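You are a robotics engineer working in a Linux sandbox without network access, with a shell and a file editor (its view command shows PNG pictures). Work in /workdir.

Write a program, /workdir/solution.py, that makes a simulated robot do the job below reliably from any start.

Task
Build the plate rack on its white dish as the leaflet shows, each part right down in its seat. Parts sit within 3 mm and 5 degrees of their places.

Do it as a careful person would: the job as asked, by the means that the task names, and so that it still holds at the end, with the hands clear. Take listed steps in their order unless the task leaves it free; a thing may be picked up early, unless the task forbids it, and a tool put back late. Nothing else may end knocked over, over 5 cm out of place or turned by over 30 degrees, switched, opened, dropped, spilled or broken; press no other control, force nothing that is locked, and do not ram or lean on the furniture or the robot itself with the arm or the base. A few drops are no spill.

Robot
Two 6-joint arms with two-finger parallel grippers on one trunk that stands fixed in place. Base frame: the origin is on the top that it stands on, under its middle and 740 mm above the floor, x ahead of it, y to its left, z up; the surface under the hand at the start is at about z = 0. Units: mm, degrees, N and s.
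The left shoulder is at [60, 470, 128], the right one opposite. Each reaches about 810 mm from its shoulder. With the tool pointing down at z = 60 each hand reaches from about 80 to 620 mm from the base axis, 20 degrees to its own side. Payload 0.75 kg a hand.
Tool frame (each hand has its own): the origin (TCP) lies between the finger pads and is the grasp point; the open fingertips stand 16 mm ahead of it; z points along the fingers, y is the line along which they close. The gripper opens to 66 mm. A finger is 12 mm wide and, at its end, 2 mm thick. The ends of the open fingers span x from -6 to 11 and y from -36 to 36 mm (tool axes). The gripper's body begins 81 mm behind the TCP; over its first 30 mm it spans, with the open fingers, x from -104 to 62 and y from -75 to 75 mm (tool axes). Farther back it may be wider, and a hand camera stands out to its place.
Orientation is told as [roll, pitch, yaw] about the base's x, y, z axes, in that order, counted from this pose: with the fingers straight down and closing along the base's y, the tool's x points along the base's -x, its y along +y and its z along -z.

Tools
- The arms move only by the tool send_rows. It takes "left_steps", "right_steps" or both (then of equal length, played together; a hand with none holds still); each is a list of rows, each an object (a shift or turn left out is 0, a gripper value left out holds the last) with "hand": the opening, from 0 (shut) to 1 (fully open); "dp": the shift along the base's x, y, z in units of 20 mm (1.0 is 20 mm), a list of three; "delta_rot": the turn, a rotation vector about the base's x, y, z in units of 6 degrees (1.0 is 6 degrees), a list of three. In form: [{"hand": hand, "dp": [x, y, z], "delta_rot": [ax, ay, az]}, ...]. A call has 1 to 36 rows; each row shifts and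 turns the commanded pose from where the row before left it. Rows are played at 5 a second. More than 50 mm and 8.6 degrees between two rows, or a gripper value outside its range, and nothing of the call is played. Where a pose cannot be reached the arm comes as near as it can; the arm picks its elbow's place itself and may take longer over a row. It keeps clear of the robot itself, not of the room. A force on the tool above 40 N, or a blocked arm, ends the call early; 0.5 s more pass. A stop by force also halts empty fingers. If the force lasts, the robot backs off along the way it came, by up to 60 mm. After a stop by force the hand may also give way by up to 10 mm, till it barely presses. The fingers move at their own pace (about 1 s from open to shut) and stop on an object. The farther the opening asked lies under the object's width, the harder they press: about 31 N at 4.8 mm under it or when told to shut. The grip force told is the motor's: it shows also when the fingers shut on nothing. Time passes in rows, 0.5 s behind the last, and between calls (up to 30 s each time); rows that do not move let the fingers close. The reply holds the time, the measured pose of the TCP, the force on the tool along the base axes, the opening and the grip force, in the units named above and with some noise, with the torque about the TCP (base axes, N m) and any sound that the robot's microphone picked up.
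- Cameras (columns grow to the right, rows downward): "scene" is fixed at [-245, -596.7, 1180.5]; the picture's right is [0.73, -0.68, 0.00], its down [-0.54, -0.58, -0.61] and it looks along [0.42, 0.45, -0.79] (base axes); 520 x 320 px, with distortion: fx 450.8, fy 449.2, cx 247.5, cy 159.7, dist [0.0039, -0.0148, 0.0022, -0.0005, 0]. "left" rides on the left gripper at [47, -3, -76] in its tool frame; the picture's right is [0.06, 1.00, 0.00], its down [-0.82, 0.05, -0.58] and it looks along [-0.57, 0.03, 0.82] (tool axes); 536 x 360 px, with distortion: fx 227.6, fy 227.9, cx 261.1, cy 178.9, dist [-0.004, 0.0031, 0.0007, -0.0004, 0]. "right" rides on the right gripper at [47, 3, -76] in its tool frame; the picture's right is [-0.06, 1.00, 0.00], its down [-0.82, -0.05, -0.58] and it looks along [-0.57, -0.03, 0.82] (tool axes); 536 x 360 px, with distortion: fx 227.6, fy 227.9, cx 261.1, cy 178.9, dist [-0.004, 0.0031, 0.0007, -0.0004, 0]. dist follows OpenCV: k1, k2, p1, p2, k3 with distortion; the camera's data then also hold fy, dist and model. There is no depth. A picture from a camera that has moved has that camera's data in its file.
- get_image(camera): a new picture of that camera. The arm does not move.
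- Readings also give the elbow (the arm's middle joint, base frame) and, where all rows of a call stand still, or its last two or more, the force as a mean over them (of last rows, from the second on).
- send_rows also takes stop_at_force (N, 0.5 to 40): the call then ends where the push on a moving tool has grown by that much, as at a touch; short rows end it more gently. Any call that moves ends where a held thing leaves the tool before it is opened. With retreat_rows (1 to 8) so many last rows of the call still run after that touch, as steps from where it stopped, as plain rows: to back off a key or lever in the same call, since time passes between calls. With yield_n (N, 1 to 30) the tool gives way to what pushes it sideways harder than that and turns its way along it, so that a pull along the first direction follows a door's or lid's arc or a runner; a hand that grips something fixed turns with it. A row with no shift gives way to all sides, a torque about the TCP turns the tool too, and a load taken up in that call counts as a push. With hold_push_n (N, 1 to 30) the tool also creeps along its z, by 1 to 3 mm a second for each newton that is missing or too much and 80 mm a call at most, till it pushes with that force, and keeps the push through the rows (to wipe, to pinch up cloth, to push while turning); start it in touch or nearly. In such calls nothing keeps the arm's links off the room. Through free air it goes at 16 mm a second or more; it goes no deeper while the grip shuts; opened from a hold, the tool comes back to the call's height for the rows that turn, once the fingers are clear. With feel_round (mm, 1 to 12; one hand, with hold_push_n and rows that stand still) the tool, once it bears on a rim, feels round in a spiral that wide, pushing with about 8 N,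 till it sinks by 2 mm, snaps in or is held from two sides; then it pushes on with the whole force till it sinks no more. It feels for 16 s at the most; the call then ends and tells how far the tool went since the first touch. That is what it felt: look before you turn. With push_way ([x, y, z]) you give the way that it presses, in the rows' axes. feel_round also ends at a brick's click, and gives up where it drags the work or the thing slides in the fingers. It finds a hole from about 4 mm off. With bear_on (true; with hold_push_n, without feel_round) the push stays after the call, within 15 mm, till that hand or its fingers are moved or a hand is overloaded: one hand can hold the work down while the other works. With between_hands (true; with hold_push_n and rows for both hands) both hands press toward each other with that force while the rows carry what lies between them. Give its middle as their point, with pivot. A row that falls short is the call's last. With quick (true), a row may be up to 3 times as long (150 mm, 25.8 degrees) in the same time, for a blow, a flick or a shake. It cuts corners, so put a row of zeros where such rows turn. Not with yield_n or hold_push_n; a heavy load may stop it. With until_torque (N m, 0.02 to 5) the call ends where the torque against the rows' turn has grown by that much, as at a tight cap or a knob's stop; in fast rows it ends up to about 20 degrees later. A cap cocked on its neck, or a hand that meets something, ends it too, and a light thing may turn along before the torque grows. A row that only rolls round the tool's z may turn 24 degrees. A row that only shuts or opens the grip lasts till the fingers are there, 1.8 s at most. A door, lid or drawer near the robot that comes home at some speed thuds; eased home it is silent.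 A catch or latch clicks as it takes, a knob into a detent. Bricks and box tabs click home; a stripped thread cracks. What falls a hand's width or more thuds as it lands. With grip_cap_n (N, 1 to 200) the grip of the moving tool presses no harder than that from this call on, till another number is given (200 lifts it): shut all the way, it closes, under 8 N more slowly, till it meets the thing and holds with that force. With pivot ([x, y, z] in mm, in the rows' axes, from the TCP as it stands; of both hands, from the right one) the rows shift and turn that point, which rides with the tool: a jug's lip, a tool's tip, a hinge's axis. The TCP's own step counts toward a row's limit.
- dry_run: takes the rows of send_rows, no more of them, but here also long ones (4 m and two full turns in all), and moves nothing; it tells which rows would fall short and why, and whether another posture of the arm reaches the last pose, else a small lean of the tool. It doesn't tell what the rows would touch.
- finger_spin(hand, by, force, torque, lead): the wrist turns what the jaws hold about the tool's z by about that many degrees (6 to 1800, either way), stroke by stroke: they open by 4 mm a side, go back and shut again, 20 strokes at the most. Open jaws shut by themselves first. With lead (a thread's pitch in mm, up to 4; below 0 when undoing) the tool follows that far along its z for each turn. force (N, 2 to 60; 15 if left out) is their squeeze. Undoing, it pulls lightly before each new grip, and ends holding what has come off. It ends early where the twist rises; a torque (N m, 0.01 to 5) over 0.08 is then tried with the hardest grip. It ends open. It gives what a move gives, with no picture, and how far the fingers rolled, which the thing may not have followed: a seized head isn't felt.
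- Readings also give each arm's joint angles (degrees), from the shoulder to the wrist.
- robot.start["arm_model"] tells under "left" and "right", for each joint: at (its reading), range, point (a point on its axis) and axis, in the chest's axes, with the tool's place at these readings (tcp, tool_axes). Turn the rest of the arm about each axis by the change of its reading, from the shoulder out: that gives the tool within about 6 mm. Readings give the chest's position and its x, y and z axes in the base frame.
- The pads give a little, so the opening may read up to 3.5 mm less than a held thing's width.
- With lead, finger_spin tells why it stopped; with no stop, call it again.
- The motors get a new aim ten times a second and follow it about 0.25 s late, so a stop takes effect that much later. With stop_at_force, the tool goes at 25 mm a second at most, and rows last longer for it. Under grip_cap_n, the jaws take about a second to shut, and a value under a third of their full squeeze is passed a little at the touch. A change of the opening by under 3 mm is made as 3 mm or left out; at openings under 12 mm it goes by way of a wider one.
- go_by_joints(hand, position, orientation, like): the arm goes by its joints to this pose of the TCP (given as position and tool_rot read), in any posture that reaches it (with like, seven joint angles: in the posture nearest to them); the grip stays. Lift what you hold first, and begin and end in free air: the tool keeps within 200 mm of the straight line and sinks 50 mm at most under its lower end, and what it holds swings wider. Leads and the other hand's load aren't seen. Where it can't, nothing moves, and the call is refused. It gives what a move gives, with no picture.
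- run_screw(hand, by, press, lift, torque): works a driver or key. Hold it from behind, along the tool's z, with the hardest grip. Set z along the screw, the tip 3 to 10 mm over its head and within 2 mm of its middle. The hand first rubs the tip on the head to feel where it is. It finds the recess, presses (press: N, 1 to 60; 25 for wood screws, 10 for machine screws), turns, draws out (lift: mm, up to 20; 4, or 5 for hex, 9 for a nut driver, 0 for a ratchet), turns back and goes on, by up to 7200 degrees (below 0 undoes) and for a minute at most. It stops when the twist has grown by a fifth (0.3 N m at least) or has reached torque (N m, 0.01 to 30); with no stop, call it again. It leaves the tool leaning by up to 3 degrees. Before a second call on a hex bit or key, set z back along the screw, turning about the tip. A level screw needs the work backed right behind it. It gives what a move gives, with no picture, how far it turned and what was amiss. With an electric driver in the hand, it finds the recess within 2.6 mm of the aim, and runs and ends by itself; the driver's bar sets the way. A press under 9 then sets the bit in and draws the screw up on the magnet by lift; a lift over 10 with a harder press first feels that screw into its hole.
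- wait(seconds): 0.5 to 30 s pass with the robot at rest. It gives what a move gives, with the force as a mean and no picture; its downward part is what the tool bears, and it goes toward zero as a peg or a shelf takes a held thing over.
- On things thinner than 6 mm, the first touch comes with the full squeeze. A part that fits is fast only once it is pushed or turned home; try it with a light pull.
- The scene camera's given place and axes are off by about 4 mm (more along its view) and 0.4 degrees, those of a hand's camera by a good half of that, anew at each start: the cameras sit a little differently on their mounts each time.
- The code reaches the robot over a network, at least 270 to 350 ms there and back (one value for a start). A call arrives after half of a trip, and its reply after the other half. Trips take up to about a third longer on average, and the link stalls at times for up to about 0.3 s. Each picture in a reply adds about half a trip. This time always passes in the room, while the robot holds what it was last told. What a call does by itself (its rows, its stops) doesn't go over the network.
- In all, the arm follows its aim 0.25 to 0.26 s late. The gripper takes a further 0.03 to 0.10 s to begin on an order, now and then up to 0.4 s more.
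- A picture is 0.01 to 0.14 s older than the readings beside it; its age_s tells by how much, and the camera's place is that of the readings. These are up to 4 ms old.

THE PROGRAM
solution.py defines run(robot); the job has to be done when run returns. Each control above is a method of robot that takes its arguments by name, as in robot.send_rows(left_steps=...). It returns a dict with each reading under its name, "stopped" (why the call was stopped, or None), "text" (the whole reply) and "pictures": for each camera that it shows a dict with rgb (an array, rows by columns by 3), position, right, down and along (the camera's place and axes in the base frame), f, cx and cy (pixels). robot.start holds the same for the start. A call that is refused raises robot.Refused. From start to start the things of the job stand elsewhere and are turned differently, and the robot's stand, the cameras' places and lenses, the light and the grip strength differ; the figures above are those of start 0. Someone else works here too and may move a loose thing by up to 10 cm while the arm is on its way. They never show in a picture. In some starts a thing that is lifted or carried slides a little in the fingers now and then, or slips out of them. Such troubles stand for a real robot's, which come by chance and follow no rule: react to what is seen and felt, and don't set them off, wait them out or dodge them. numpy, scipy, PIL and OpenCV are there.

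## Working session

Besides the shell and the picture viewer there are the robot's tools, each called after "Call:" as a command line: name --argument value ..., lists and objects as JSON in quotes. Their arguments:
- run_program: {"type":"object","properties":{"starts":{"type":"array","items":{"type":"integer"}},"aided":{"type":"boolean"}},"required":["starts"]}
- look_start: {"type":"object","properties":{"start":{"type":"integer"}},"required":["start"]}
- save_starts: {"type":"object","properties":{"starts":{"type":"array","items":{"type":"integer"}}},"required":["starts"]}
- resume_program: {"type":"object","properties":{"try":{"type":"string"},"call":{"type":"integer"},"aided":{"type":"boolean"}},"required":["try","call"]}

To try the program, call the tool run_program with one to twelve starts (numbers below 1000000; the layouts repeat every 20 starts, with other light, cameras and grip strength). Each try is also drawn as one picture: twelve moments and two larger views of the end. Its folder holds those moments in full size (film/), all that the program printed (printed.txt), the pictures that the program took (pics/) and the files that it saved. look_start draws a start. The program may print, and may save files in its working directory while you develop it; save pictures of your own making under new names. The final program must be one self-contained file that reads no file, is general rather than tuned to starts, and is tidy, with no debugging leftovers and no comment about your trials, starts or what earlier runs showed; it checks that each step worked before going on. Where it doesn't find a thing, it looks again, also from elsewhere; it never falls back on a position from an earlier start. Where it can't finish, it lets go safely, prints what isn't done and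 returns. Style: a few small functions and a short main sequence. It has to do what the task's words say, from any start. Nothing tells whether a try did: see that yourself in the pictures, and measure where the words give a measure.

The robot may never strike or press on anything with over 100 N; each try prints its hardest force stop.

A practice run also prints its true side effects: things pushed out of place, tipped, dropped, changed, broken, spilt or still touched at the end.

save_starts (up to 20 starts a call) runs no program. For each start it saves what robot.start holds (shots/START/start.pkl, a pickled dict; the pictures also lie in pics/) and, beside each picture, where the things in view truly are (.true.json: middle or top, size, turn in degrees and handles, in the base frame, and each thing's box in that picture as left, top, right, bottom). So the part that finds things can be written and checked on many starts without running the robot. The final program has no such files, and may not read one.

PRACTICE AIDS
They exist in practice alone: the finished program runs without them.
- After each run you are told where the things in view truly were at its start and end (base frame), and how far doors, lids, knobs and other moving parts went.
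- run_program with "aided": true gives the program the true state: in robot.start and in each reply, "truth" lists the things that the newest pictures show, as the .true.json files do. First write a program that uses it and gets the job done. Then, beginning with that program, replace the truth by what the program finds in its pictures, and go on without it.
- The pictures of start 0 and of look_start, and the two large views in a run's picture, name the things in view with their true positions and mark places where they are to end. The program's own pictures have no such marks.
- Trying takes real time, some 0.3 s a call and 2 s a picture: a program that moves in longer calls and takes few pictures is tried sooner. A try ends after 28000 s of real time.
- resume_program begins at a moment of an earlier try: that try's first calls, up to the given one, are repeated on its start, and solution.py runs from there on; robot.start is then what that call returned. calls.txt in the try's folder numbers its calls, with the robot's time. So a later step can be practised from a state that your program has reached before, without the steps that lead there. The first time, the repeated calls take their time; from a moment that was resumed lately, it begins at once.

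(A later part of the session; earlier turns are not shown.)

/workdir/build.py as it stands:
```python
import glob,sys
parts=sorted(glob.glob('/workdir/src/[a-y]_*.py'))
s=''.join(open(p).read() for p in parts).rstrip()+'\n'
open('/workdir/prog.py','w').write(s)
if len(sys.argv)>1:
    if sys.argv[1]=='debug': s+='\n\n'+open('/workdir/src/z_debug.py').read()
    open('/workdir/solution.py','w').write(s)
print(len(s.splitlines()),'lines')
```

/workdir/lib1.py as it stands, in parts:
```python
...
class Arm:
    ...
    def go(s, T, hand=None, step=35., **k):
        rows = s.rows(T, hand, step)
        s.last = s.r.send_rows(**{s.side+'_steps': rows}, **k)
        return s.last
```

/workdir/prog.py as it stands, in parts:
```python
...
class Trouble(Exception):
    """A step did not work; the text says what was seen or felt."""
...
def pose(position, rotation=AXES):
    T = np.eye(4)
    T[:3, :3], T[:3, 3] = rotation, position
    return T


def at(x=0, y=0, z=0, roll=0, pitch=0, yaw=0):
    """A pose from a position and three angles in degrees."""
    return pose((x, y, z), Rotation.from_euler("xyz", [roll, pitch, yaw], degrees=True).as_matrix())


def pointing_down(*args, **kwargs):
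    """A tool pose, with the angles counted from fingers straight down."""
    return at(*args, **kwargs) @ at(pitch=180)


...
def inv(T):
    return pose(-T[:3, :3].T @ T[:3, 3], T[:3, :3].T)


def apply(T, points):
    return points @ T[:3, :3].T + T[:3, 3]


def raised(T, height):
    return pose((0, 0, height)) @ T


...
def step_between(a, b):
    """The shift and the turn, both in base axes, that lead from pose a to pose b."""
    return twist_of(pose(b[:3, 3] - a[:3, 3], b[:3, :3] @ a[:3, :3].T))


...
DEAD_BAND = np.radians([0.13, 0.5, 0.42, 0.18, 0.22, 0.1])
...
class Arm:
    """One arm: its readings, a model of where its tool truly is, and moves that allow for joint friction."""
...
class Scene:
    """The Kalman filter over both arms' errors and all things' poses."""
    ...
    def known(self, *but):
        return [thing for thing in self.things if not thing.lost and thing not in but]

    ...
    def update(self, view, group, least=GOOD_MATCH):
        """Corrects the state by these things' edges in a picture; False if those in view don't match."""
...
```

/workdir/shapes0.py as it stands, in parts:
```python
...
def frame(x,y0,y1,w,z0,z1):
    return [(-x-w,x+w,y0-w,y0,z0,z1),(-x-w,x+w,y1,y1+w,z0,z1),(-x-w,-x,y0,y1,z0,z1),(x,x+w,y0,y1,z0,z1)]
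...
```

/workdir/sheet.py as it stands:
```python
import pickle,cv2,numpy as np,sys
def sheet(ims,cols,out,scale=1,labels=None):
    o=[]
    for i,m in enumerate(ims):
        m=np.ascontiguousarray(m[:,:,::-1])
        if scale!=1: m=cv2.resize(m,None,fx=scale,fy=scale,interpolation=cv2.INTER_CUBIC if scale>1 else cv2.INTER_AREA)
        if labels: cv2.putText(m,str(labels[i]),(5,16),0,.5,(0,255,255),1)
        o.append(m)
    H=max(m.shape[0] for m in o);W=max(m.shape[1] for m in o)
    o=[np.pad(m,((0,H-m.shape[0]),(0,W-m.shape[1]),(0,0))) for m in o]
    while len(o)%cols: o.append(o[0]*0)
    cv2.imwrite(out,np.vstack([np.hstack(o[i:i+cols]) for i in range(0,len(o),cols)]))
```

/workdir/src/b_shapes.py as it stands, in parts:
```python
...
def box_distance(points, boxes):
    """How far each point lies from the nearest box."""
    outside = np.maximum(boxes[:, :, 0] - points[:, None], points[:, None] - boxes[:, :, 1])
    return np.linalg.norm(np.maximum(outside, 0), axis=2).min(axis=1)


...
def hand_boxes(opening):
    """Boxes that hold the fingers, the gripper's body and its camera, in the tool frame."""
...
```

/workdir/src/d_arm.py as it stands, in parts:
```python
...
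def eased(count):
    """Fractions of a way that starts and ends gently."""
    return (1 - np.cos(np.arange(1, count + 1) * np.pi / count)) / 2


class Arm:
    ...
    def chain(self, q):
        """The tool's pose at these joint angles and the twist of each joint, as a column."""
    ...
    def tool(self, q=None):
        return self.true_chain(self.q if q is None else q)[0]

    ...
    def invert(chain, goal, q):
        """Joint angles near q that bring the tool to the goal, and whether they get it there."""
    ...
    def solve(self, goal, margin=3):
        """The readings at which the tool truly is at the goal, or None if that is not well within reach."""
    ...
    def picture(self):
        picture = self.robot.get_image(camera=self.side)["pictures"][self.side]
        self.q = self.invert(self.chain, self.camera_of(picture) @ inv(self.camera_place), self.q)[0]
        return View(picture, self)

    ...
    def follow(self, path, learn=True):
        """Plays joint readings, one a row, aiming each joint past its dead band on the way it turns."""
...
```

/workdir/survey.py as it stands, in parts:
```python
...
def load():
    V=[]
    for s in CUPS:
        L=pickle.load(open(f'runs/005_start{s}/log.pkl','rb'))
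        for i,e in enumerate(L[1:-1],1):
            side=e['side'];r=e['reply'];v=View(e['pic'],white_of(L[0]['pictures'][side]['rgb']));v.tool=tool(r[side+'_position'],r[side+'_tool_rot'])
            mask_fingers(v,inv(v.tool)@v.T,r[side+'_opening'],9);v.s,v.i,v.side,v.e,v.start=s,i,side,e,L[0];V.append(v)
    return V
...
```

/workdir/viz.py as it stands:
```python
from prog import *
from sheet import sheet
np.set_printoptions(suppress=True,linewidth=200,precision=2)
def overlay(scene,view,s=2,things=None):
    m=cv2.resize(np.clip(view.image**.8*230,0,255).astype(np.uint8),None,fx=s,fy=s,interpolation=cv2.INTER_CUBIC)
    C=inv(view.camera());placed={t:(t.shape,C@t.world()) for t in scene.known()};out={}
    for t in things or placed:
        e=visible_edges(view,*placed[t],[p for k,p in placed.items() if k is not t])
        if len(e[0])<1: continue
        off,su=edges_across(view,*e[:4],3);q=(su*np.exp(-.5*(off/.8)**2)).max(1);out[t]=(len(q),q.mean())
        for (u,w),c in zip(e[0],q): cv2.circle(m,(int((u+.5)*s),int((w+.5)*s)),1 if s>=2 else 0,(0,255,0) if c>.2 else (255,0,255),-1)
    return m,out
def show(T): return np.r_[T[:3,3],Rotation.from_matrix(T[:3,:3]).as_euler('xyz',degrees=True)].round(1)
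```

View /workdir/v/a.png

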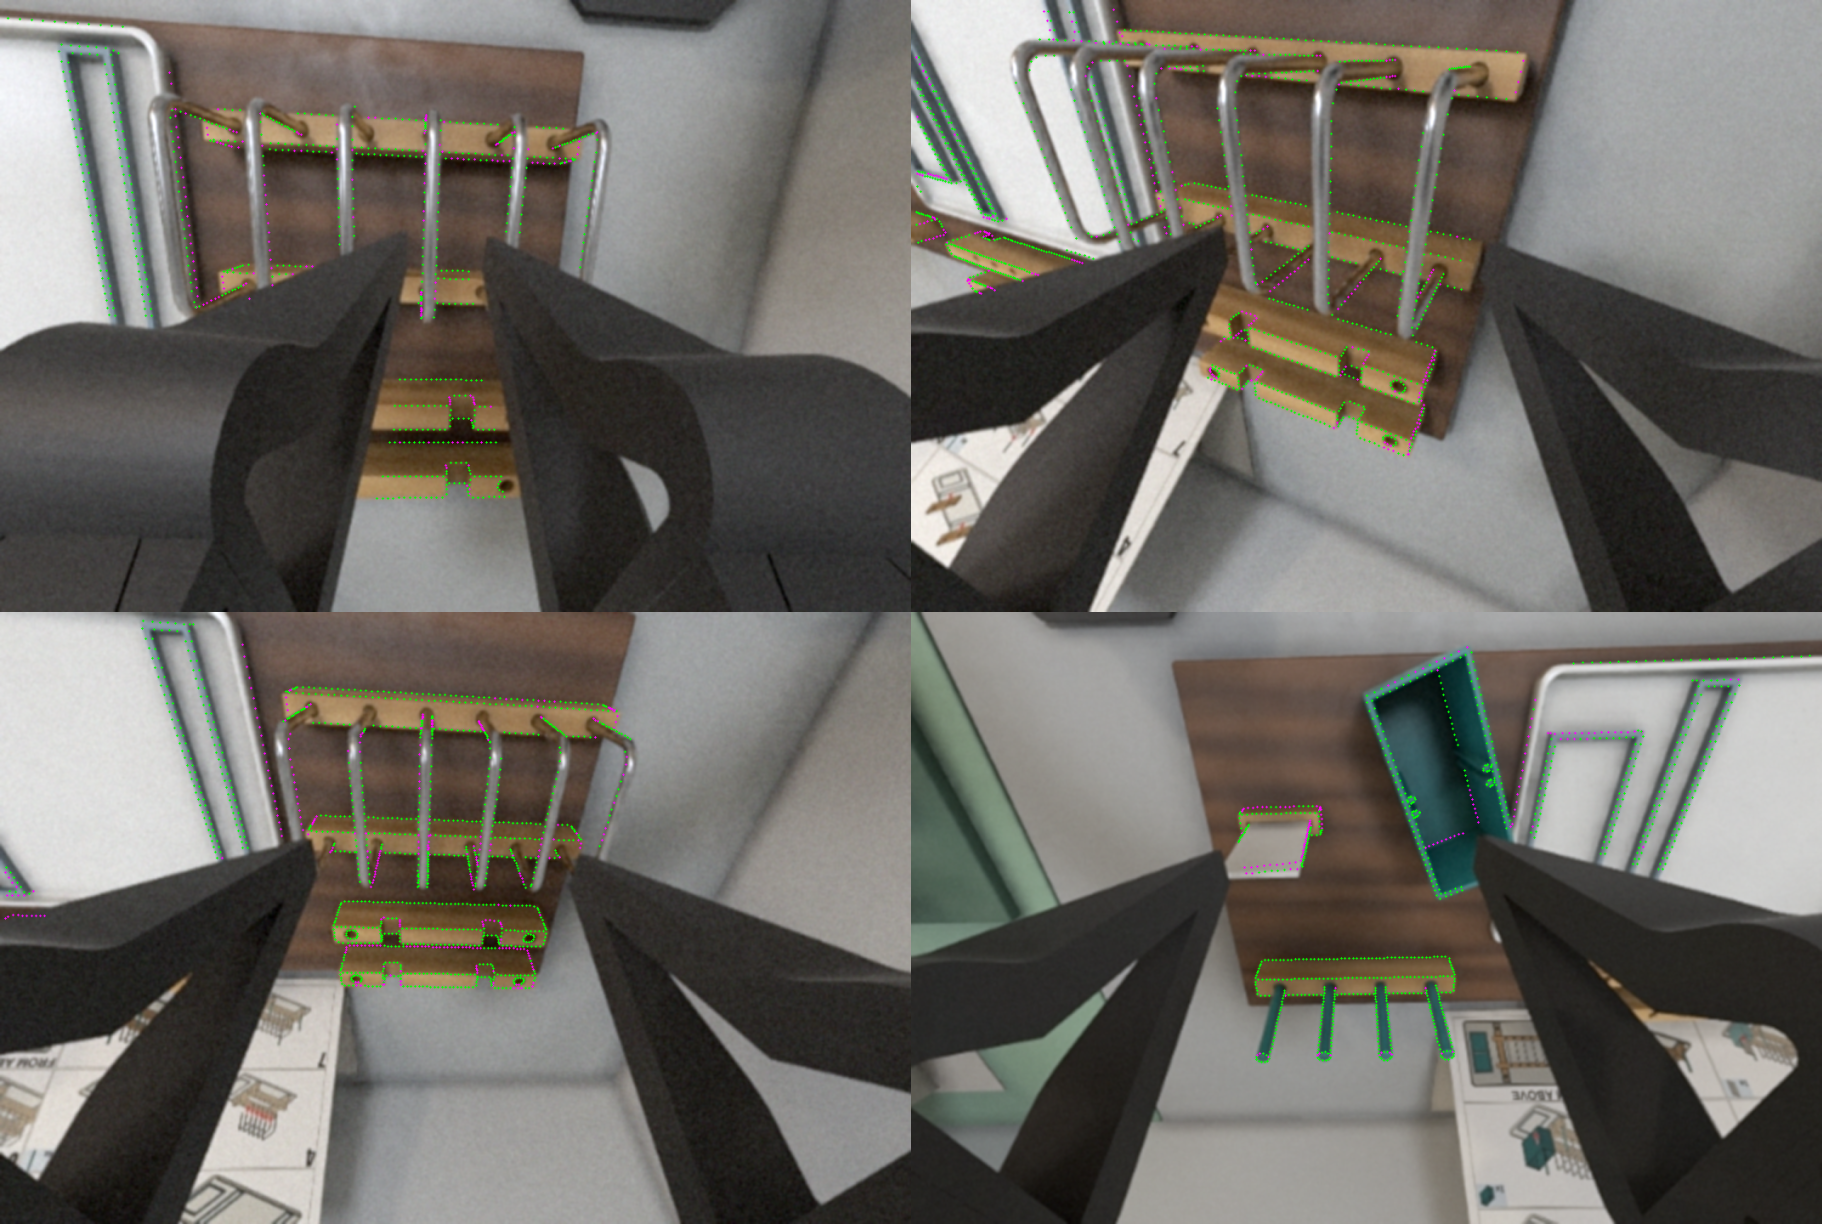

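```bash
cd /workdir && cat > src/f_moves.py <<'E'
# ---------------------------------------------------------------- moving about and looking

def furniture_points():
    """Points on the board and on the leaning leaflet, in the dish's frame."""
    board = np.mgrid[-120:201:10, -430:431:10, 0:1].reshape(3, -1).T
    y, z = np.mgrid[-210:221:10, -16:320:10].reshape(2, -1)
    return np.vstack([board, np.c_[229 + 0.6 * z, y, z]])


FURNITURE = furniture_points()
PARKED = (200, 400, 280, 0, 10, 0)
LOOKOUTS = [(300, 100, 220, 0, 20, 0), (330, 320, 230, 0, 20, 0), (470, 320, 220, 0, 20, 0),
            (470, 160, 170, 0, 0, -90), (470, 400, 220, 0, 10, -90), (290, 400, 230, 0, 15, -90),
            (300, 300, 260, 0, 0, 0), (440, 70, 160, -25, 20, 0), (330, 60, 190, 0, 0, -90)]


def on_side(arm, x, y, z, roll, pitch, yaw):
    """A tool pose that is given for the left arm, mirrored for the right one."""
    side = 1 if arm.side == "left" else -1
    return pointing_down(x, side * y, z, side * roll, pitch, side * yaw)


def obstacles(scene, *but):
    points = [apply(thing.T, thing.shape.edges[::2, :3]) for thing in scene.known(*but) if not thing.holder]
    points += [apply(dish.T, FURNITURE) for dish in scene.known() if dish.kind == "dish"]
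    return np.vstack(points + [np.zeros((0, 3))])


def clearance(points, tool, opening, held=None):
    """How near the points come to the hand at this pose and to what it holds; 50 if all are farther off."""
    nearest = 50.0
    for T, boxes in [(tool, hand_boxes(opening))] + ([(tool @ held.T, held.shape.boxes)] if held else []):
        local = apply(inv(T), points)
        near = ((local > boxes[:, :, 0].min(axis=0) - 50) & (local < boxes[:, :, 1].max(axis=0) + 50)).all(axis=1)
        nearest = min(nearest, box_distance(local[near], boxes).min(initial=50))
    return nearest


def joint_path(arm, a, b):
    """Readings from a to b, one a row, at an easy pace."""
    step = step_between(arm.chain(a)[0], arm.chain(b)[0])
    rows = max(np.linalg.norm(step[:3]) / 24, np.degrees(np.linalg.norm(step[3:])) / 5,
               np.degrees(np.abs(b - a).max()) / 5)
    return [a + part * (b - a) for part in eased(int(rows) + 3)] if rows > 0.05 else [b]


def highest(arm, T, height):
    """The readings for this pose raised to the height, or as near to that as the arm can go."""
    for lift in np.r_[np.arange(height - T[2, 3], 0, -15), 0]:
        q = arm.solve(raised(T, lift), margin=0)
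        if q is not None:
            return q
    return None


def travel(scene, arm, goal, lowest=0):
    """Goes up, across and down to the goal, only as high as is needed to stay clear of everything."""
    start, end, points = arm.tool(), arm.solve(goal, margin=0), obstacles(scene)
    if end is None:
        raise Trouble(f"the {arm.side} arm cannot reach that place")
    best = (-1, [])
    for height in np.arange(max(lowest, min(start[2, 3], goal[2, 3])), 360, 20):
        up, over = highest(arm, start, height), highest(arm, goal, height)
        up = arm.q if up is None else up
        across = joint_path(arm, up, over)
        room = min(clearance(points, arm.tool(q), arm.opening, arm.held) for q in [up] + across)
        if room > best[0] + 1:
            best = (room, joint_path(arm, arm.q, up) + across + joint_path(arm, over, end))
        if room > 18:
            break
    if best[0] < 4:
        raise Trouble(f"no free way for the {arm.side} arm")
    arm.follow(best[1])


def park(scene, arm):
    goal = on_side(arm, *PARKED)
    if np.linalg.norm(arm.tool()[:3, 3] - goal[:3, 3]) > 60:
        travel(scene, arm, goal, 200)


def take_turn(scene, arm):
    """Gets the other arm out of this one's way."""
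    for other in scene.arms:
        if other is not arm:
            park(scene, other)


def view_from(scene, arm, lookout):
    take_turn(scene, arm)
    travel(scene, arm, on_side(arm, *lookout), 190)
    return arm.picture()


E
cat > src/z_debug.py <<'E'
import pickle
def run(robot):
    KINDS=["dish"]
    scene=Scene(robot,KINDS);L=[robot.start]
    for arm in scene.arms:
        for lo in LOOKOUTS:
            try: v=view_from(scene,arm,lo)
            except Trouble as e: print(lo,e); continue
            L.append(dict(side=arm.side,pic=v.lens,q=v.q,opening=arm.opening,lo=lo))
            print(arm.side[0],np.round(step_between(on_side(arm,*lo),arm.tool())*[1,1,1,57,57,57],1),end=' ')
    pickle.dump(L,open('log.pkl','wb'))
    print();print('done')
E
export OMP_NUM_THREADS=1 && python build.py debug && cat > fake.py <<'E'
from viz import *
import pickle,time
class Fake:
    """ideal kinematic robot, for testing logic"""
    def __init__(s,start):
        s.start=start;s.r=dict(start);s.rows=0;s.calls=0;s.a={k:Arm(s,k,None) for k in('left','right')}
    def send_rows(s,**kw):
        s.calls+=1
        for k,a in s.a.items():
            rows=kw.get(k+'_steps',[]);assert len(rows)<=36;s.rows+=len(rows)
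            for r in rows:
                dp=np.array(r.get('dp',[0,0,0]))*20;dr=np.array(r.get('delta_rot',[0,0,0]))*6;assert np.linalg.norm(dp)<50 and np.linalg.norm(dr)<8.6
                a.command=pose(a.command[:3,3]+dp,Rotation.from_rotvec(dr,degrees=True).as_matrix()@a.command[:3,:3])
                if not hasattr(a,'qc'): a.qc=a.q
                a.qc,ok=a.invert(a.chain,a.command,a.qc);assert ok
                a.q=np.clip(a.q,a.qc-DEAD_BAND*1.1,a.qc+DEAD_BAND*1.1)
                if 'hand' in r: a.opening=r['hand']*66
            T=a.chain(a.q)[0];s.r[k+'_position']=T[:3,3];s.r[k+'_tool_rot']=show(T@at(pitch=180))[3:];s.r[k+'_joint angles']=np.insert(np.degrees(a.q),2,0);s.r[k+'_opening']=a.opening
        s.r['stopped']=None;return dict(s.r)
    def get_image(s,camera):
        a=s.a[camera];p=dict(s.start['pictures'][camera]);C=a.chain(a.q)[0]@a.camera_place;p.update(position=C[:3,3],right=C[:3,0],down=C[:3,1],along=C[:3,2]);return {'pictures':{camera:p}}
if __name__=='__main__':
    import solution
    f=Fake(pickle.load(open('shots/3/start.pkl','rb')));t=time.time();solution.run(f);print(f.rows,f.calls,time.time()-t)
E
python fake.py; rm -f log.pkl
```

```text
860 lines
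l [ 0.   0.2  0.2 -0.  -0.   0. ] l [ 0.1 -0.3 -0.2 -0.   0.  -0. ] l [-0.2  0.   0.3 -0.  -0.  -0. ] l [ 0.2  0.1 -0.4  0.   0.   0. ] l [ 0.  -0.2 -0.  -0.   0.  -0. ] l [ 0.2 -0.   0.1 -0.  -0.  -0. ] l [-0.4  0.5  0.1  0.  -0.   0. ] l [ 0.1 -0.2 -0.4  0.   0.   0. ] l [ 0.  -0.1 -0.1  0.   0.   0. ] r [-0.2 -0.4  0.4 -0.  -0.   0. ] r [ 0.2  0.4 -0.1 -0.   0.   0. ] r [-0.2 -0.   0.3  0.  -0.   0. ] r [ 0.3 -0.1 -0.4 -0.   0.  -0. ] r [ 0.   0.2 -0.   0.   0.   0. ] r [ 0.2  0.   0.1  0.  -0.   0. ] r [-0.4 -0.5  0.1 -0.  -0.  -0. ] r [ 0.   0.2 -0.4 -0.   0.  -0. ] r [ 0.   0.1 -0.1 -0.   0.  -0. ] 
done
378 20 1.8400726318359375
```

Call:
run_program --starts '[0,10,14,12,19,7]'

```text
start 0: the program ran to its end; ended at 105 s after 38 calls; force stops 0; side effects: none; picture: runs/008_start0/film.png
truly, at the start (base frame, mm): cross bar middle [380.0, 433.0, 36.0], turned 88.0 degrees; cross bar middle [478.0, 361.0, 36.0], turned -106.0 degrees; long rail middle [446.0, -1.0, 34.0], turned -90.0 degrees; long rail middle [492.0, -1.0, 34.0], turned -90.0 degrees; plate hoop middle [291.0, 404.0, 69.0], turned -90.0 degrees; plate hoop middle [291.0, 368.0, 69.0], turned -90.0 degrees; plate hoop middle [291.0, 332.0, 69.0], turned -90.0 degrees; plate hoop middle [291.0, 296.0, 69.0], turned -90.0 degrees; plate hoop middle [291.0, 260.0, 69.0], turned -90.0 degrees; plate hoop middle [291.0, 224.0, 69.0], turned -90.0 degrees; glass peg middle [451.0, -239.0, 75.0], turned -90.0 degrees; glass peg middle [451.0, -287.0, 75.0], turned -90.0 degrees; glass peg middle [451.0, -335.0, 75.0], turned -90.0 degrees; glass peg middle [451.0, -383.0, 75.0], turned -90.0 degrees; cutlery cup middle [200.0, -340.0, 59.0], turned 40.0 degrees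; cup divider middle [299.0, -366.0, 66.0], turned -90.0 degrees
truly, at the end (base frame, mm): cross bar middle [380.0, 433.0, 36.0], turned 88.0 degrees; cross bar middle [478.0, 361.0, 36.0], turned -106.0 degrees; long rail middle [446.0, -1.0, 34.0], turned -90.0 degrees; long rail middle [492.0, -1.0, 34.0], turned -90.0 degrees; plate hoop middle [291.0, 404.0, 69.0], turned -90.0 degrees; plate hoop middle [291.0, 368.0, 69.0], turned -90.0 degrees; plate hoop middle [291.0, 332.0, 69.0], turned -90.0 degrees; plate hoop middle [291.0, 296.0, 69.0], turned -90.0 degrees; plate hoop middle [291.0, 260.0, 69.0], turned -90.0 degrees; plate hoop middle [291.0, 224.0, 69.0], turned -90.0 degrees; glass peg middle [451.0, -239.0, 75.0], turned -90.0 degrees; glass peg middle [451.0, -287.0, 75.0], turned -90.0 degrees; glass peg middle [451.0, -335.0, 75.0], turned -90.0 degrees; glass peg middle [451.0, -383.0, 75.0], turned -90.0 degrees; cutlery cup middle [200.0, -340.0, 59.0], turned 40.0 degrees; cup divider middle [299.0, -366.0, 66.0], turned -90.0 degrees
l [ 0.3  1.4 -1.7  0.2 -0.1  0.2] l [ 0.3 -1.3  0.8 -0.2  0.2  0.3] l [ 1.  -1.  -1.3 -0.4  0.5  0. ] l [-2.5 -1.2 -9.1  0.7  1.7 -0.5] l [-1.6 -1.5  2.4 -0.2  0.5 -0. ] l [-3.3  0.5  2.2 -0.5 -0.6 -0.3] l [ 0.9 -1.6 -0.7 -0.4 -1.7  0. ] l [ -0.4   0.1 -15.    1.6   1.    1.2] l [-2.4 -3.5  0.  -0.1  1.3 -0.1] r [-4.1  3.1 -5.7 -0.8 -0.4 -0.2] r [-0.2  0.4  0.7  0.3  0.4 -0.4] r [ 0.8  1.4 -2.4  0.5  0.6  0.1] r [-2.5 -1.3 -7.2 -1.1  2.1  0.4] r [-0.6 -1.2  2.3 -0.1  0.1  0.2] r [-1.5 -4.2  2.8  0.4 -0.3  0.6] r [-1.6  2.1 -1.5  0.  -1.5 -0.4] r [ -0.2  -0.9 -11.7  -1.1   0.9  -1.8] r [-0.6  1.4  0.5 -0.3  1.6  0.5] 
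done

start 10: the program ran to its end; ended at 103 s after 38 calls; force stops 0; side effects: none; picture: runs/008_start10/film.png
truly, at the start (base frame, mm): cross bar middle [392.0, 359.0, 36.0], turned 86.0 degrees; cross bar middle [518.0, 336.0, 34.0], turned -53.0 degrees; long rail middle [446.0, -1.0, 34.0], turned -90.0 degrees; long rail middle [492.0, -1.0, 34.0], turned -90.0 degrees; plate hoop middle [291.0, 404.0, 69.0], turned -90.0 degrees; plate hoop middle [291.0, 368.0, 69.0], turned -90.0 degrees; plate hoop middle [291.0, 332.0, 69.0], turned -90.0 degrees; plate hoop middle [291.0, 296.0, 69.0], turned -90.0 degrees; plate hoop middle [291.0, 260.0, 69.0], turned -90.0 degrees; plate hoop middle [291.0, 224.0, 69.0], turned -90.0 degrees; glass peg middle [451.0, -239.0, 75.0], turned -90.0 degrees; glass peg middle [451.0, -287.0, 75.0], turned -90.0 degrees; glass peg middle [451.0, -335.0, 75.0], turned -90.0 degrees; glass peg middle [451.0, -383.0, 75.0], turned -90.0 degrees; cutlery cup middle [196.0, -255.0, 59.0], turned -121.0 degrees; cup divider middle [299.0, -366.0, 66.0], turned -90.0 degrees
truly, at the end (base frame, mm): cross bar middle [392.0, 359.0, 36.0], turned 86.0 degrees; cross bar middle [518.0, 336.0, 34.0], turned -53.0 degrees; long rail middle [446.0, -1.0, 34.0], turned -90.0 degrees; long rail middle [492.0, -1.0, 34.0], turned -90.0 degrees; plate hoop middle [291.0, 404.0, 69.0], turned -90.0 degrees; plate hoop middle [291.0, 368.0, 69.0], turned -90.0 degrees; plate hoop middle [291.0, 332.0, 69.0], turned -90.0 degrees; plate hoop middle [291.0, 296.0, 69.0], turned -90.0 degrees; plate hoop middle [291.0, 260.0, 69.0], turned -90.0 degrees; plate hoop middle [291.0, 224.0, 69.0], turned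 -90.0 degrees; glass peg middle [451.0, -239.0, 75.0], turned -90.0 degrees; glass peg middle [451.0, -287.0, 75.0], turned -90.0 degrees; glass peg middle [451.0, -335.0, 75.0], turned -90.0 degrees; glass peg middle [451.0, -383.0, 75.0], turned -90.0 degrees; cutlery cup middle [196.0, -255.0, 59.0], turned -121.0 degrees; cup divider middle [299.0, -366.0, 66.0], turned -90.0 degrees
l [-0.6  0.8 -3.1  0.4 -0.1  0.4] l [ 1.4 -1.5  1.9 -0.6 -0.   0.4] l [ 0.2  2.3  0.7  0.1  0.5 -0.1] l [ 0.7 -1.  -8.   0.6  1.8 -0.3] l [ 1.1 -0.3  1.8  0.1  0.1 -0.3] l [ 0.7  2.3  3.2 -0.4 -0.4 -0.1] l [-0.1 -0.4 -1.1 -0.3 -1.4 -0.1] l [ 0.2 -0.8 -8.5  0.8  0.4  1.1] l [ 1.  -0.3 -3.4  0.6  1.4 -0. ] r [-0.6  1.8 -5.9 -0.4 -0.4 -0.4] r [-0.8  0.1  0.8  0.2  0.5 -0.1] r [-0.6  1.4 -0.7 -0.1  0.7 -0. ] r [ 0.5  0.4 -9.3 -1.1  2.   0.2] r [-2.1 -0.9  1.   0.1  0.3  0.6] r [-2.5 -2.8  4.4  0.6 -0.7 -0. ] r [ 1.1  1.  -2.6  0.5 -1.5  0. ] r [ -1.3   0.  -15.8  -1.5   1.3  -1.4] r [-1.5  1.5  1.1 -0.4  1.3  0.4] 
done

start 14: the program ran to its end; ended at 104 s after 38 calls; force stops 0; side effects: none; picture: runs/008_start14/film.png
truly, at the start (base frame, mm): cross bar middle [437.0, 312.0, 36.0], turned -90.0 degrees; cross bar middle [545.0, 378.0, 9.0], turned -87.0 degrees; long rail middle [446.0, -1.0, 34.0], turned -90.0 degrees; long rail middle [492.0, -1.0, 34.0], turned -90.0 degrees; plate hoop middle [291.0, 404.0, 69.0], turned -90.0 degrees; plate hoop middle [291.0, 368.0, 69.0], turned -90.0 degrees; plate hoop middle [291.0, 332.0, 69.0], turned -90.0 degrees; plate hoop middle [291.0, 296.0, 69.0], turned -90.0 degrees; plate hoop middle [291.0, 260.0, 69.0], turned -90.0 degrees; plate hoop middle [291.0, 224.0, 69.0], turned -90.0 degrees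; glass peg middle [451.0, -239.0, 75.0], turned -90.0 degrees; glass peg middle [451.0, -287.0, 75.0], turned -90.0 degrees; glass peg middle [451.0, -335.0, 75.0], turned -90.0 degrees; glass peg middle [451.0, -383.0, 75.0], turned -90.0 degrees; cutlery cup middle [201.0, -333.0, 59.0], turned -54.0 degrees; cup divider middle [299.0, -366.0, 66.0], turned -90.0 degrees
truly, at the end (base frame, mm): cross bar middle [437.0, 312.0, 36.0], turned -90.0 degrees; cross bar middle [545.0, 378.0, 9.0], turned -87.0 degrees; long rail middle [446.0, -1.0, 34.0], turned -90.0 degrees; long rail middle [492.0, -1.0, 34.0], turned -90.0 degrees; plate hoop middle [291.0, 404.0, 69.0], turned -90.0 degrees; plate hoop middle [291.0, 368.0, 69.0], turned -90.0 degrees; plate hoop middle [291.0, 332.0, 69.0], turned -90.0 degrees; plate hoop middle [291.0, 296.0, 69.0], turned -90.0 degrees; plate hoop middle [291.0, 260.0, 69.0], turned -90.0 degrees; plate hoop middle [291.0, 224.0, 69.0], turned -90.0 degrees; glass peg middle [451.0, -239.0, 75.0], turned -90.0 degrees; glass peg middle [451.0, -287.0, 75.0], turned -90.0 degrees; glass peg middle [451.0, -335.0, 75.0], turned -90.0 degrees; glass peg middle [451.0, -383.0, 75.0], turned -90.0 degrees; cutlery cup middle [201.0, -333.0, 59.0], turned -54.0 degrees; cup divider middle [299.0, -366.0, 66.0], turned -90.0 degrees
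l [-0.   0.4 -1.5  0.2  0.2  0.3] l [ 1.8  0.4  1.7 -0.4  0.   0.3] l [-1.5 -1.4 -2.2  0.   0.3  0.1] l [-4.1  0.  -8.1  0.7  1.7 -0.5] l [-1.1  1.9  2.4  0.1  0.2 -0.2] l [-3.7  4.2  1.5 -0.4 -0.8 -0.1] l [ 0.1 -1.  -1.3 -0.1 -1.   0.1] l [ -1.2  -0.9 -10.4   1.1   0.6   1.3] l [-1.6 -0.4 -0.6  0.2  1.3 -0.5] r [-1.6  2.9 -8.8 -0.6  0.1 -0.2] r [ 1.8 -0.2  1.1  0.4  0.1 -0.3] r [-1.4  0.6 -1.2  0.2  0.3 -0.3] r [-0.9 -0.6 -8.  -1.   1.8  0.4] r [ 0.2  0.   3.1 -0.2  0.2  0.3] r [-3.7 -2.7  3.4  0.5 -0.8  0.2] r [ 1.   1.1 -2.5  0.2 -1.4 -0.4] r [ 0.2 -1.9 -9.7 -0.8  0.4 -1. ] r [-0.9  1.6 -2.6 -0.3  1.4 -0.2] 
done

start 12: the program ran to its end; ended at 106 s after 38 calls; force stops 0; side effects: none; picture: runs/008_start12/film.png
truly, at the start (base frame, mm): cross bar middle [421.0, 314.0, 36.0], turned -90.0 degrees; cross bar middle [503.0, 382.0, 36.0], turned -115.0 degrees; long rail middle [446.0, -1.0, 34.0], turned -90.0 degrees; long rail middle [493.0, -105.0, 34.0], turned 93.0 degrees; plate hoop middle [291.0, 404.0, 69.0], turned -90.0 degrees; plate hoop middle [291.0, 368.0, 69.0], turned -90.0 degrees; plate hoop middle [291.0, 332.0, 69.0], turned -90.0 degrees; plate hoop middle [291.0, 296.0, 69.0], turned -90.0 degrees; plate hoop middle [291.0, 260.0, 69.0], turned -90.0 degrees; plate hoop middle [291.0, 224.0, 69.0], turned -90.0 degrees; glass peg middle [451.0, -239.0, 75.0], turned -90.0 degrees; glass peg middle [451.0, -287.0, 75.0], turned -90.0 degrees; glass peg middle [451.0, -335.0, 75.0], turned -90.0 degrees; glass peg middle [451.0, -383.0, 75.0], turned -90.0 degrees; cutlery cup middle [197.0, -287.0, 59.0], turned 92.0 degrees; cup divider middle [299.0, -366.0, 66.0], turned -90.0 degrees
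truly, at the end (base frame, mm): cross bar middle [421.0, 314.0, 36.0], turned -90.0 degrees; cross bar middle [503.0, 382.0, 36.0], turned -115.0 degrees; long rail middle [446.0, -1.0, 34.0], turned -90.0 degrees; long rail middle [493.0, -105.0, 34.0], turned 93.0 degrees; plate hoop middle [291.0, 404.0, 69.0], turned -90.0 degrees; plate hoop middle [291.0, 368.0, 69.0], turned -90.0 degrees; plate hoop middle [291.0, 332.0, 69.0], turned -90.0 degrees; plate hoop middle [291.0, 296.0, 69.0], turned -90.0 degrees; plate hoop middle [291.0, 260.0, 69.0], turned -90.0 degrees; plate hoop middle [291.0, 224.0, 69.0], turned -90.0 degrees; glass peg middle [451.0, -239.0, 75.0], turned -90.0 degrees; glass peg middle [451.0, -287.0, 75.0], turned -90.0 degrees; glass peg middle [451.0, -335.0, 75.0], turned -90.0 degrees; glass peg middle [451.0, -383.0, 75.0], turned -90.0 degrees; cutlery cup middle [197.0, -287.0, 59.0], turned 92.0 degrees; cup divider middle [299.0, -366.0, 66.0], turned -90.0 degrees
l [ 0.2 -0.2  0.3  0.1  0.1  0.3] l [-0.1  0.2  0.8 -0.2  0.   0.4] l [-0.2 -1.1 -1.4 -0.4  0.3 -0.2] l [-2.3 -0.3 -9.   1.1  2.2 -0.2] l [-2.7 -0.5  1.5  0.   0.1 -0.5] l [-3.8  1.1  1.6 -0.7 -0.7 -0.2] l [ 1.2 -0.9 -0.7 -0.2 -1.4 -0.1] l [ -1.7  -0.6 -13.4   1.4   1.    1.4] l [-1.3 -2.9  0.2  0.2  1.3  0. ] r [-0.9  1.9 -6.8 -0.5 -0.1 -0.5] r [-0.  -1.2  1.4 -0.   0.3 -0. ] r [-0.3  0.6 -1.   0.5  0.6 -0. ] r [-1.8 -0.5 -7.5 -0.8  1.8  0.3] r [ 0.9 -0.8  2.1  0.   0.4  0.4] r [-4.3 -5.3  2.4  0.3 -0.5  0.2] r [ 0.2  3.  -2.2  0.5 -1.4 -0.2] r [ -2.   -0.4 -12.9  -1.3   0.9  -1.2] r [ 0.2  2.4  1.5 -0.1  1.2 -0. ] 
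done

start 19: the program ran to its end; ended at 103 s after 38 calls; force stops 0; side effects: none; picture: runs/008_start19/film.png
truly, at the start (base frame, mm): cross bar middle [421.0, 314.0, 36.0], turned -90.0 degrees; cross bar middle [476.0, 314.0, 36.0], turned -90.0 degrees; long rail middle [453.0, 65.0, 34.0], turned 88.0 degrees; long rail middle [492.0, -1.0, 34.0], turned -90.0 degrees; plate hoop middle [291.0, 404.0, 69.0], turned -90.0 degrees; plate hoop middle [291.0, 368.0, 69.0], turned -90.0 degrees; plate hoop middle [291.0, 332.0, 69.0], turned -90.0 degrees; plate hoop middle [291.0, 296.0, 69.0], turned -90.0 degrees; plate hoop middle [291.0, 260.0, 69.0], turned -90.0 degrees; plate hoop middle [291.0, 224.0, 69.0], turned -90.0 degrees; glass peg middle [451.0, -239.0, 75.0], turned -90.0 degrees; glass peg middle [451.0, -287.0, 75.0], turned -90.0 degrees; glass peg middle [451.0, -335.0, 75.0], turned -90.0 degrees; glass peg middle [451.0, -383.0, 75.0], turned -90.0 degrees; cutlery cup middle [211.0, -349.0, 59.0], turned -96.0 degrees; cup divider middle [299.0, -366.0, 66.0], turned -90.0 degrees
truly, at the end (base frame, mm): cross bar middle [421.0, 314.0, 36.0], turned -90.0 degrees; cross bar middle [476.0, 314.0, 36.0], turned -90.0 degrees; long rail middle [453.0, 65.0, 34.0], turned 88.0 degrees; long rail middle [492.0, -1.0, 34.0], turned -90.0 degrees; plate hoop middle [291.0, 404.0, 69.0], turned -90.0 degrees; plate hoop middle [291.0, 368.0, 69.0], turned -90.0 degrees; plate hoop middle [291.0, 332.0, 69.0], turned -90.0 degrees; plate hoop middle [291.0, 296.0, 69.0], turned -90.0 degrees; plate hoop middle [291.0, 260.0, 69.0], turned -90.0 degrees; plate hoop middle [291.0, 224.0, 69.0], turned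 -90.0 degrees; glass peg middle [451.0, -239.0, 75.0], turned -90.0 degrees; glass peg middle [451.0, -287.0, 75.0], turned -90.0 degrees; glass peg middle [451.0, -335.0, 75.0], turned -90.0 degrees; glass peg middle [451.0, -383.0, 75.0], turned -90.0 degrees; cutlery cup middle [211.0, -349.0, 59.0], turned -96.0 degrees; cup divider middle [299.0, -366.0, 66.0], turned -90.0 degrees
l [ 2.   1.2 -0.8  0.2 -0.2  0.3] l [ 1.1 -2.1  3.1 -0.3  0.4  0.1] l [-1.  -1.   0.1 -0.5  0.4  0.1] l [ 2.1  0.8 -7.5  0.7  1.8 -0.3] l [ 2.1  0.4  0.3 -0.1  0.4 -0.5] l [ 0.8  2.7  2.2 -0.6 -0.7 -0.2] l [-1.5  0.7  1.  -0.3 -1.4 -0. ] l [  0.4   1.4 -13.7   1.4   0.7   1.3] l [ 2.7 -2.7  0.1 -0.2  1.2 -0.2] r [-2.7  2.3 -6.8 -0.7 -0.3 -0.5] r [ 0.3  1.1  0.6  0.3  0.5 -0.1] r [-0.1  1.5 -1.1 -0.   0.3 -0. ] r [-1.3 -0.6 -7.1 -1.   2.1  0.3] r [ 0.9 -0.3 -0.6 -0.2  0.6  0.4] r [-2.9 -3.   2.5  0.6 -0.4  0.1] r [ 0.9  2.2  0.1  0.3 -1.6  0. ] r [-1.8 -0.  -8.  -1.1  0.6 -1.4] r [ 0.9  2.4 -5.4 -0.7  1.7  0.2] 
done

start 7: the program ran to its end; ended at 104 s after 38 calls; force stops 0; side effects: none; picture: runs/008_start7/film.png
truly, at the start (base frame, mm): cross bar middle [421.0, 314.0, 36.0], turned -90.0 degrees; cross bar middle [457.0, 246.0, 36.0], turned 90.0 degrees; long rail middle [446.0, -1.0, 34.0], turned -90.0 degrees; long rail middle [492.0, -1.0, 34.0], turned -90.0 degrees; plate hoop middle [291.0, 404.0, 69.0], turned -90.0 degrees; plate hoop middle [291.0, 368.0, 69.0], turned -90.0 degrees; plate hoop middle [291.0, 332.0, 69.0], turned -90.0 degrees; plate hoop middle [291.0, 296.0, 69.0], turned -90.0 degrees; plate hoop middle [291.0, 260.0, 69.0], turned -90.0 degrees; plate hoop middle [291.0, 224.0, 69.0], turned -90.0 degrees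; glass peg middle [451.0, -239.0, 75.0], turned -90.0 degrees; glass peg middle [451.0, -287.0, 75.0], turned -90.0 degrees; glass peg middle [451.0, -335.0, 75.0], turned -90.0 degrees; glass peg middle [451.0, -383.0, 75.0], turned -90.0 degrees; cutlery cup middle [372.0, -320.0, 59.0], turned 3.0 degrees; cup divider middle [299.0, -366.0, 66.0], turned -90.0 degrees
truly, at the end (base frame, mm): cross bar middle [421.0, 314.0, 36.0], turned -90.0 degrees; cross bar middle [457.0, 246.0, 36.0], turned 90.0 degrees; long rail middle [446.0, -1.0, 34.0], turned -90.0 degrees; long rail middle [492.0, -1.0, 34.0], turned -90.0 degrees; plate hoop middle [291.0, 404.0, 69.0], turned -90.0 degrees; plate hoop middle [291.0, 368.0, 69.0], turned -90.0 degrees; plate hoop middle [291.0, 332.0, 69.0], turned -90.0 degrees; plate hoop middle [291.0, 296.0, 69.0], turned -90.0 degrees; plate hoop middle [291.0, 260.0, 69.0], turned -90.0 degrees; plate hoop middle [291.0, 224.0, 69.0], turned -90.0 degrees; glass peg middle [451.0, -239.0, 75.0], turned -90.0 degrees; glass peg middle [451.0, -287.0, 75.0], turned -90.0 degrees; glass peg middle [451.0, -335.0, 75.0], turned -90.0 degrees; glass peg middle [451.0, -383.0, 75.0], turned -90.0 degrees; cutlery cup middle [372.0, -320.0, 59.0], turned 3.0 degrees; cup divider middle [299.0, -366.0, 66.0], turned -90.0 degrees
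l [-1.1  0.  -0.7  0.3 -0.1  0.3] l [ 1.9 -0.3  2.6 -0.4  0.4  0.3] l [-0.2 -0.7 -1.8 -0.4 -0.1  0.3] l [ 3.1 -0.1 -8.9  1.2  1.9 -0.4] l [ 0.1  0.9  3.5  0.2  0.3 -0.3] l [ 0.1  2.9  1.3 -0.7 -0.2  0. ] l [-0.6 -2.3 -2.2 -0.4 -1.7  0.2] l [ -0.3  -0.2 -14.4   1.2   1.    1. ] l [ 1.5 -1.6  2.7  0.   1.2 -0.2] r [-2.6  1.2 -7.4 -0.4  0.  -0.5] r [ 2.6  2.4  0.7 -0.1  0.8 -0. ] r [-1.4 -0.5  0.8  0.   0.1  0. ] r [ 1.3 -0.2 -9.3 -1.   1.8  0.1] r [-1.3 -1.4  2.8  0.1  0.1  0.2] r [-2.9 -3.1  2.2  0.5 -0.5  0. ] r [ 0.8  2.  -0.1  0.3 -1.6  0.2] r [ -2.    0.4 -14.9  -1.2   1.1  -1.4] r [ 2.1  0.3  1.4 -0.4  1.1 -0.3] 
done
```

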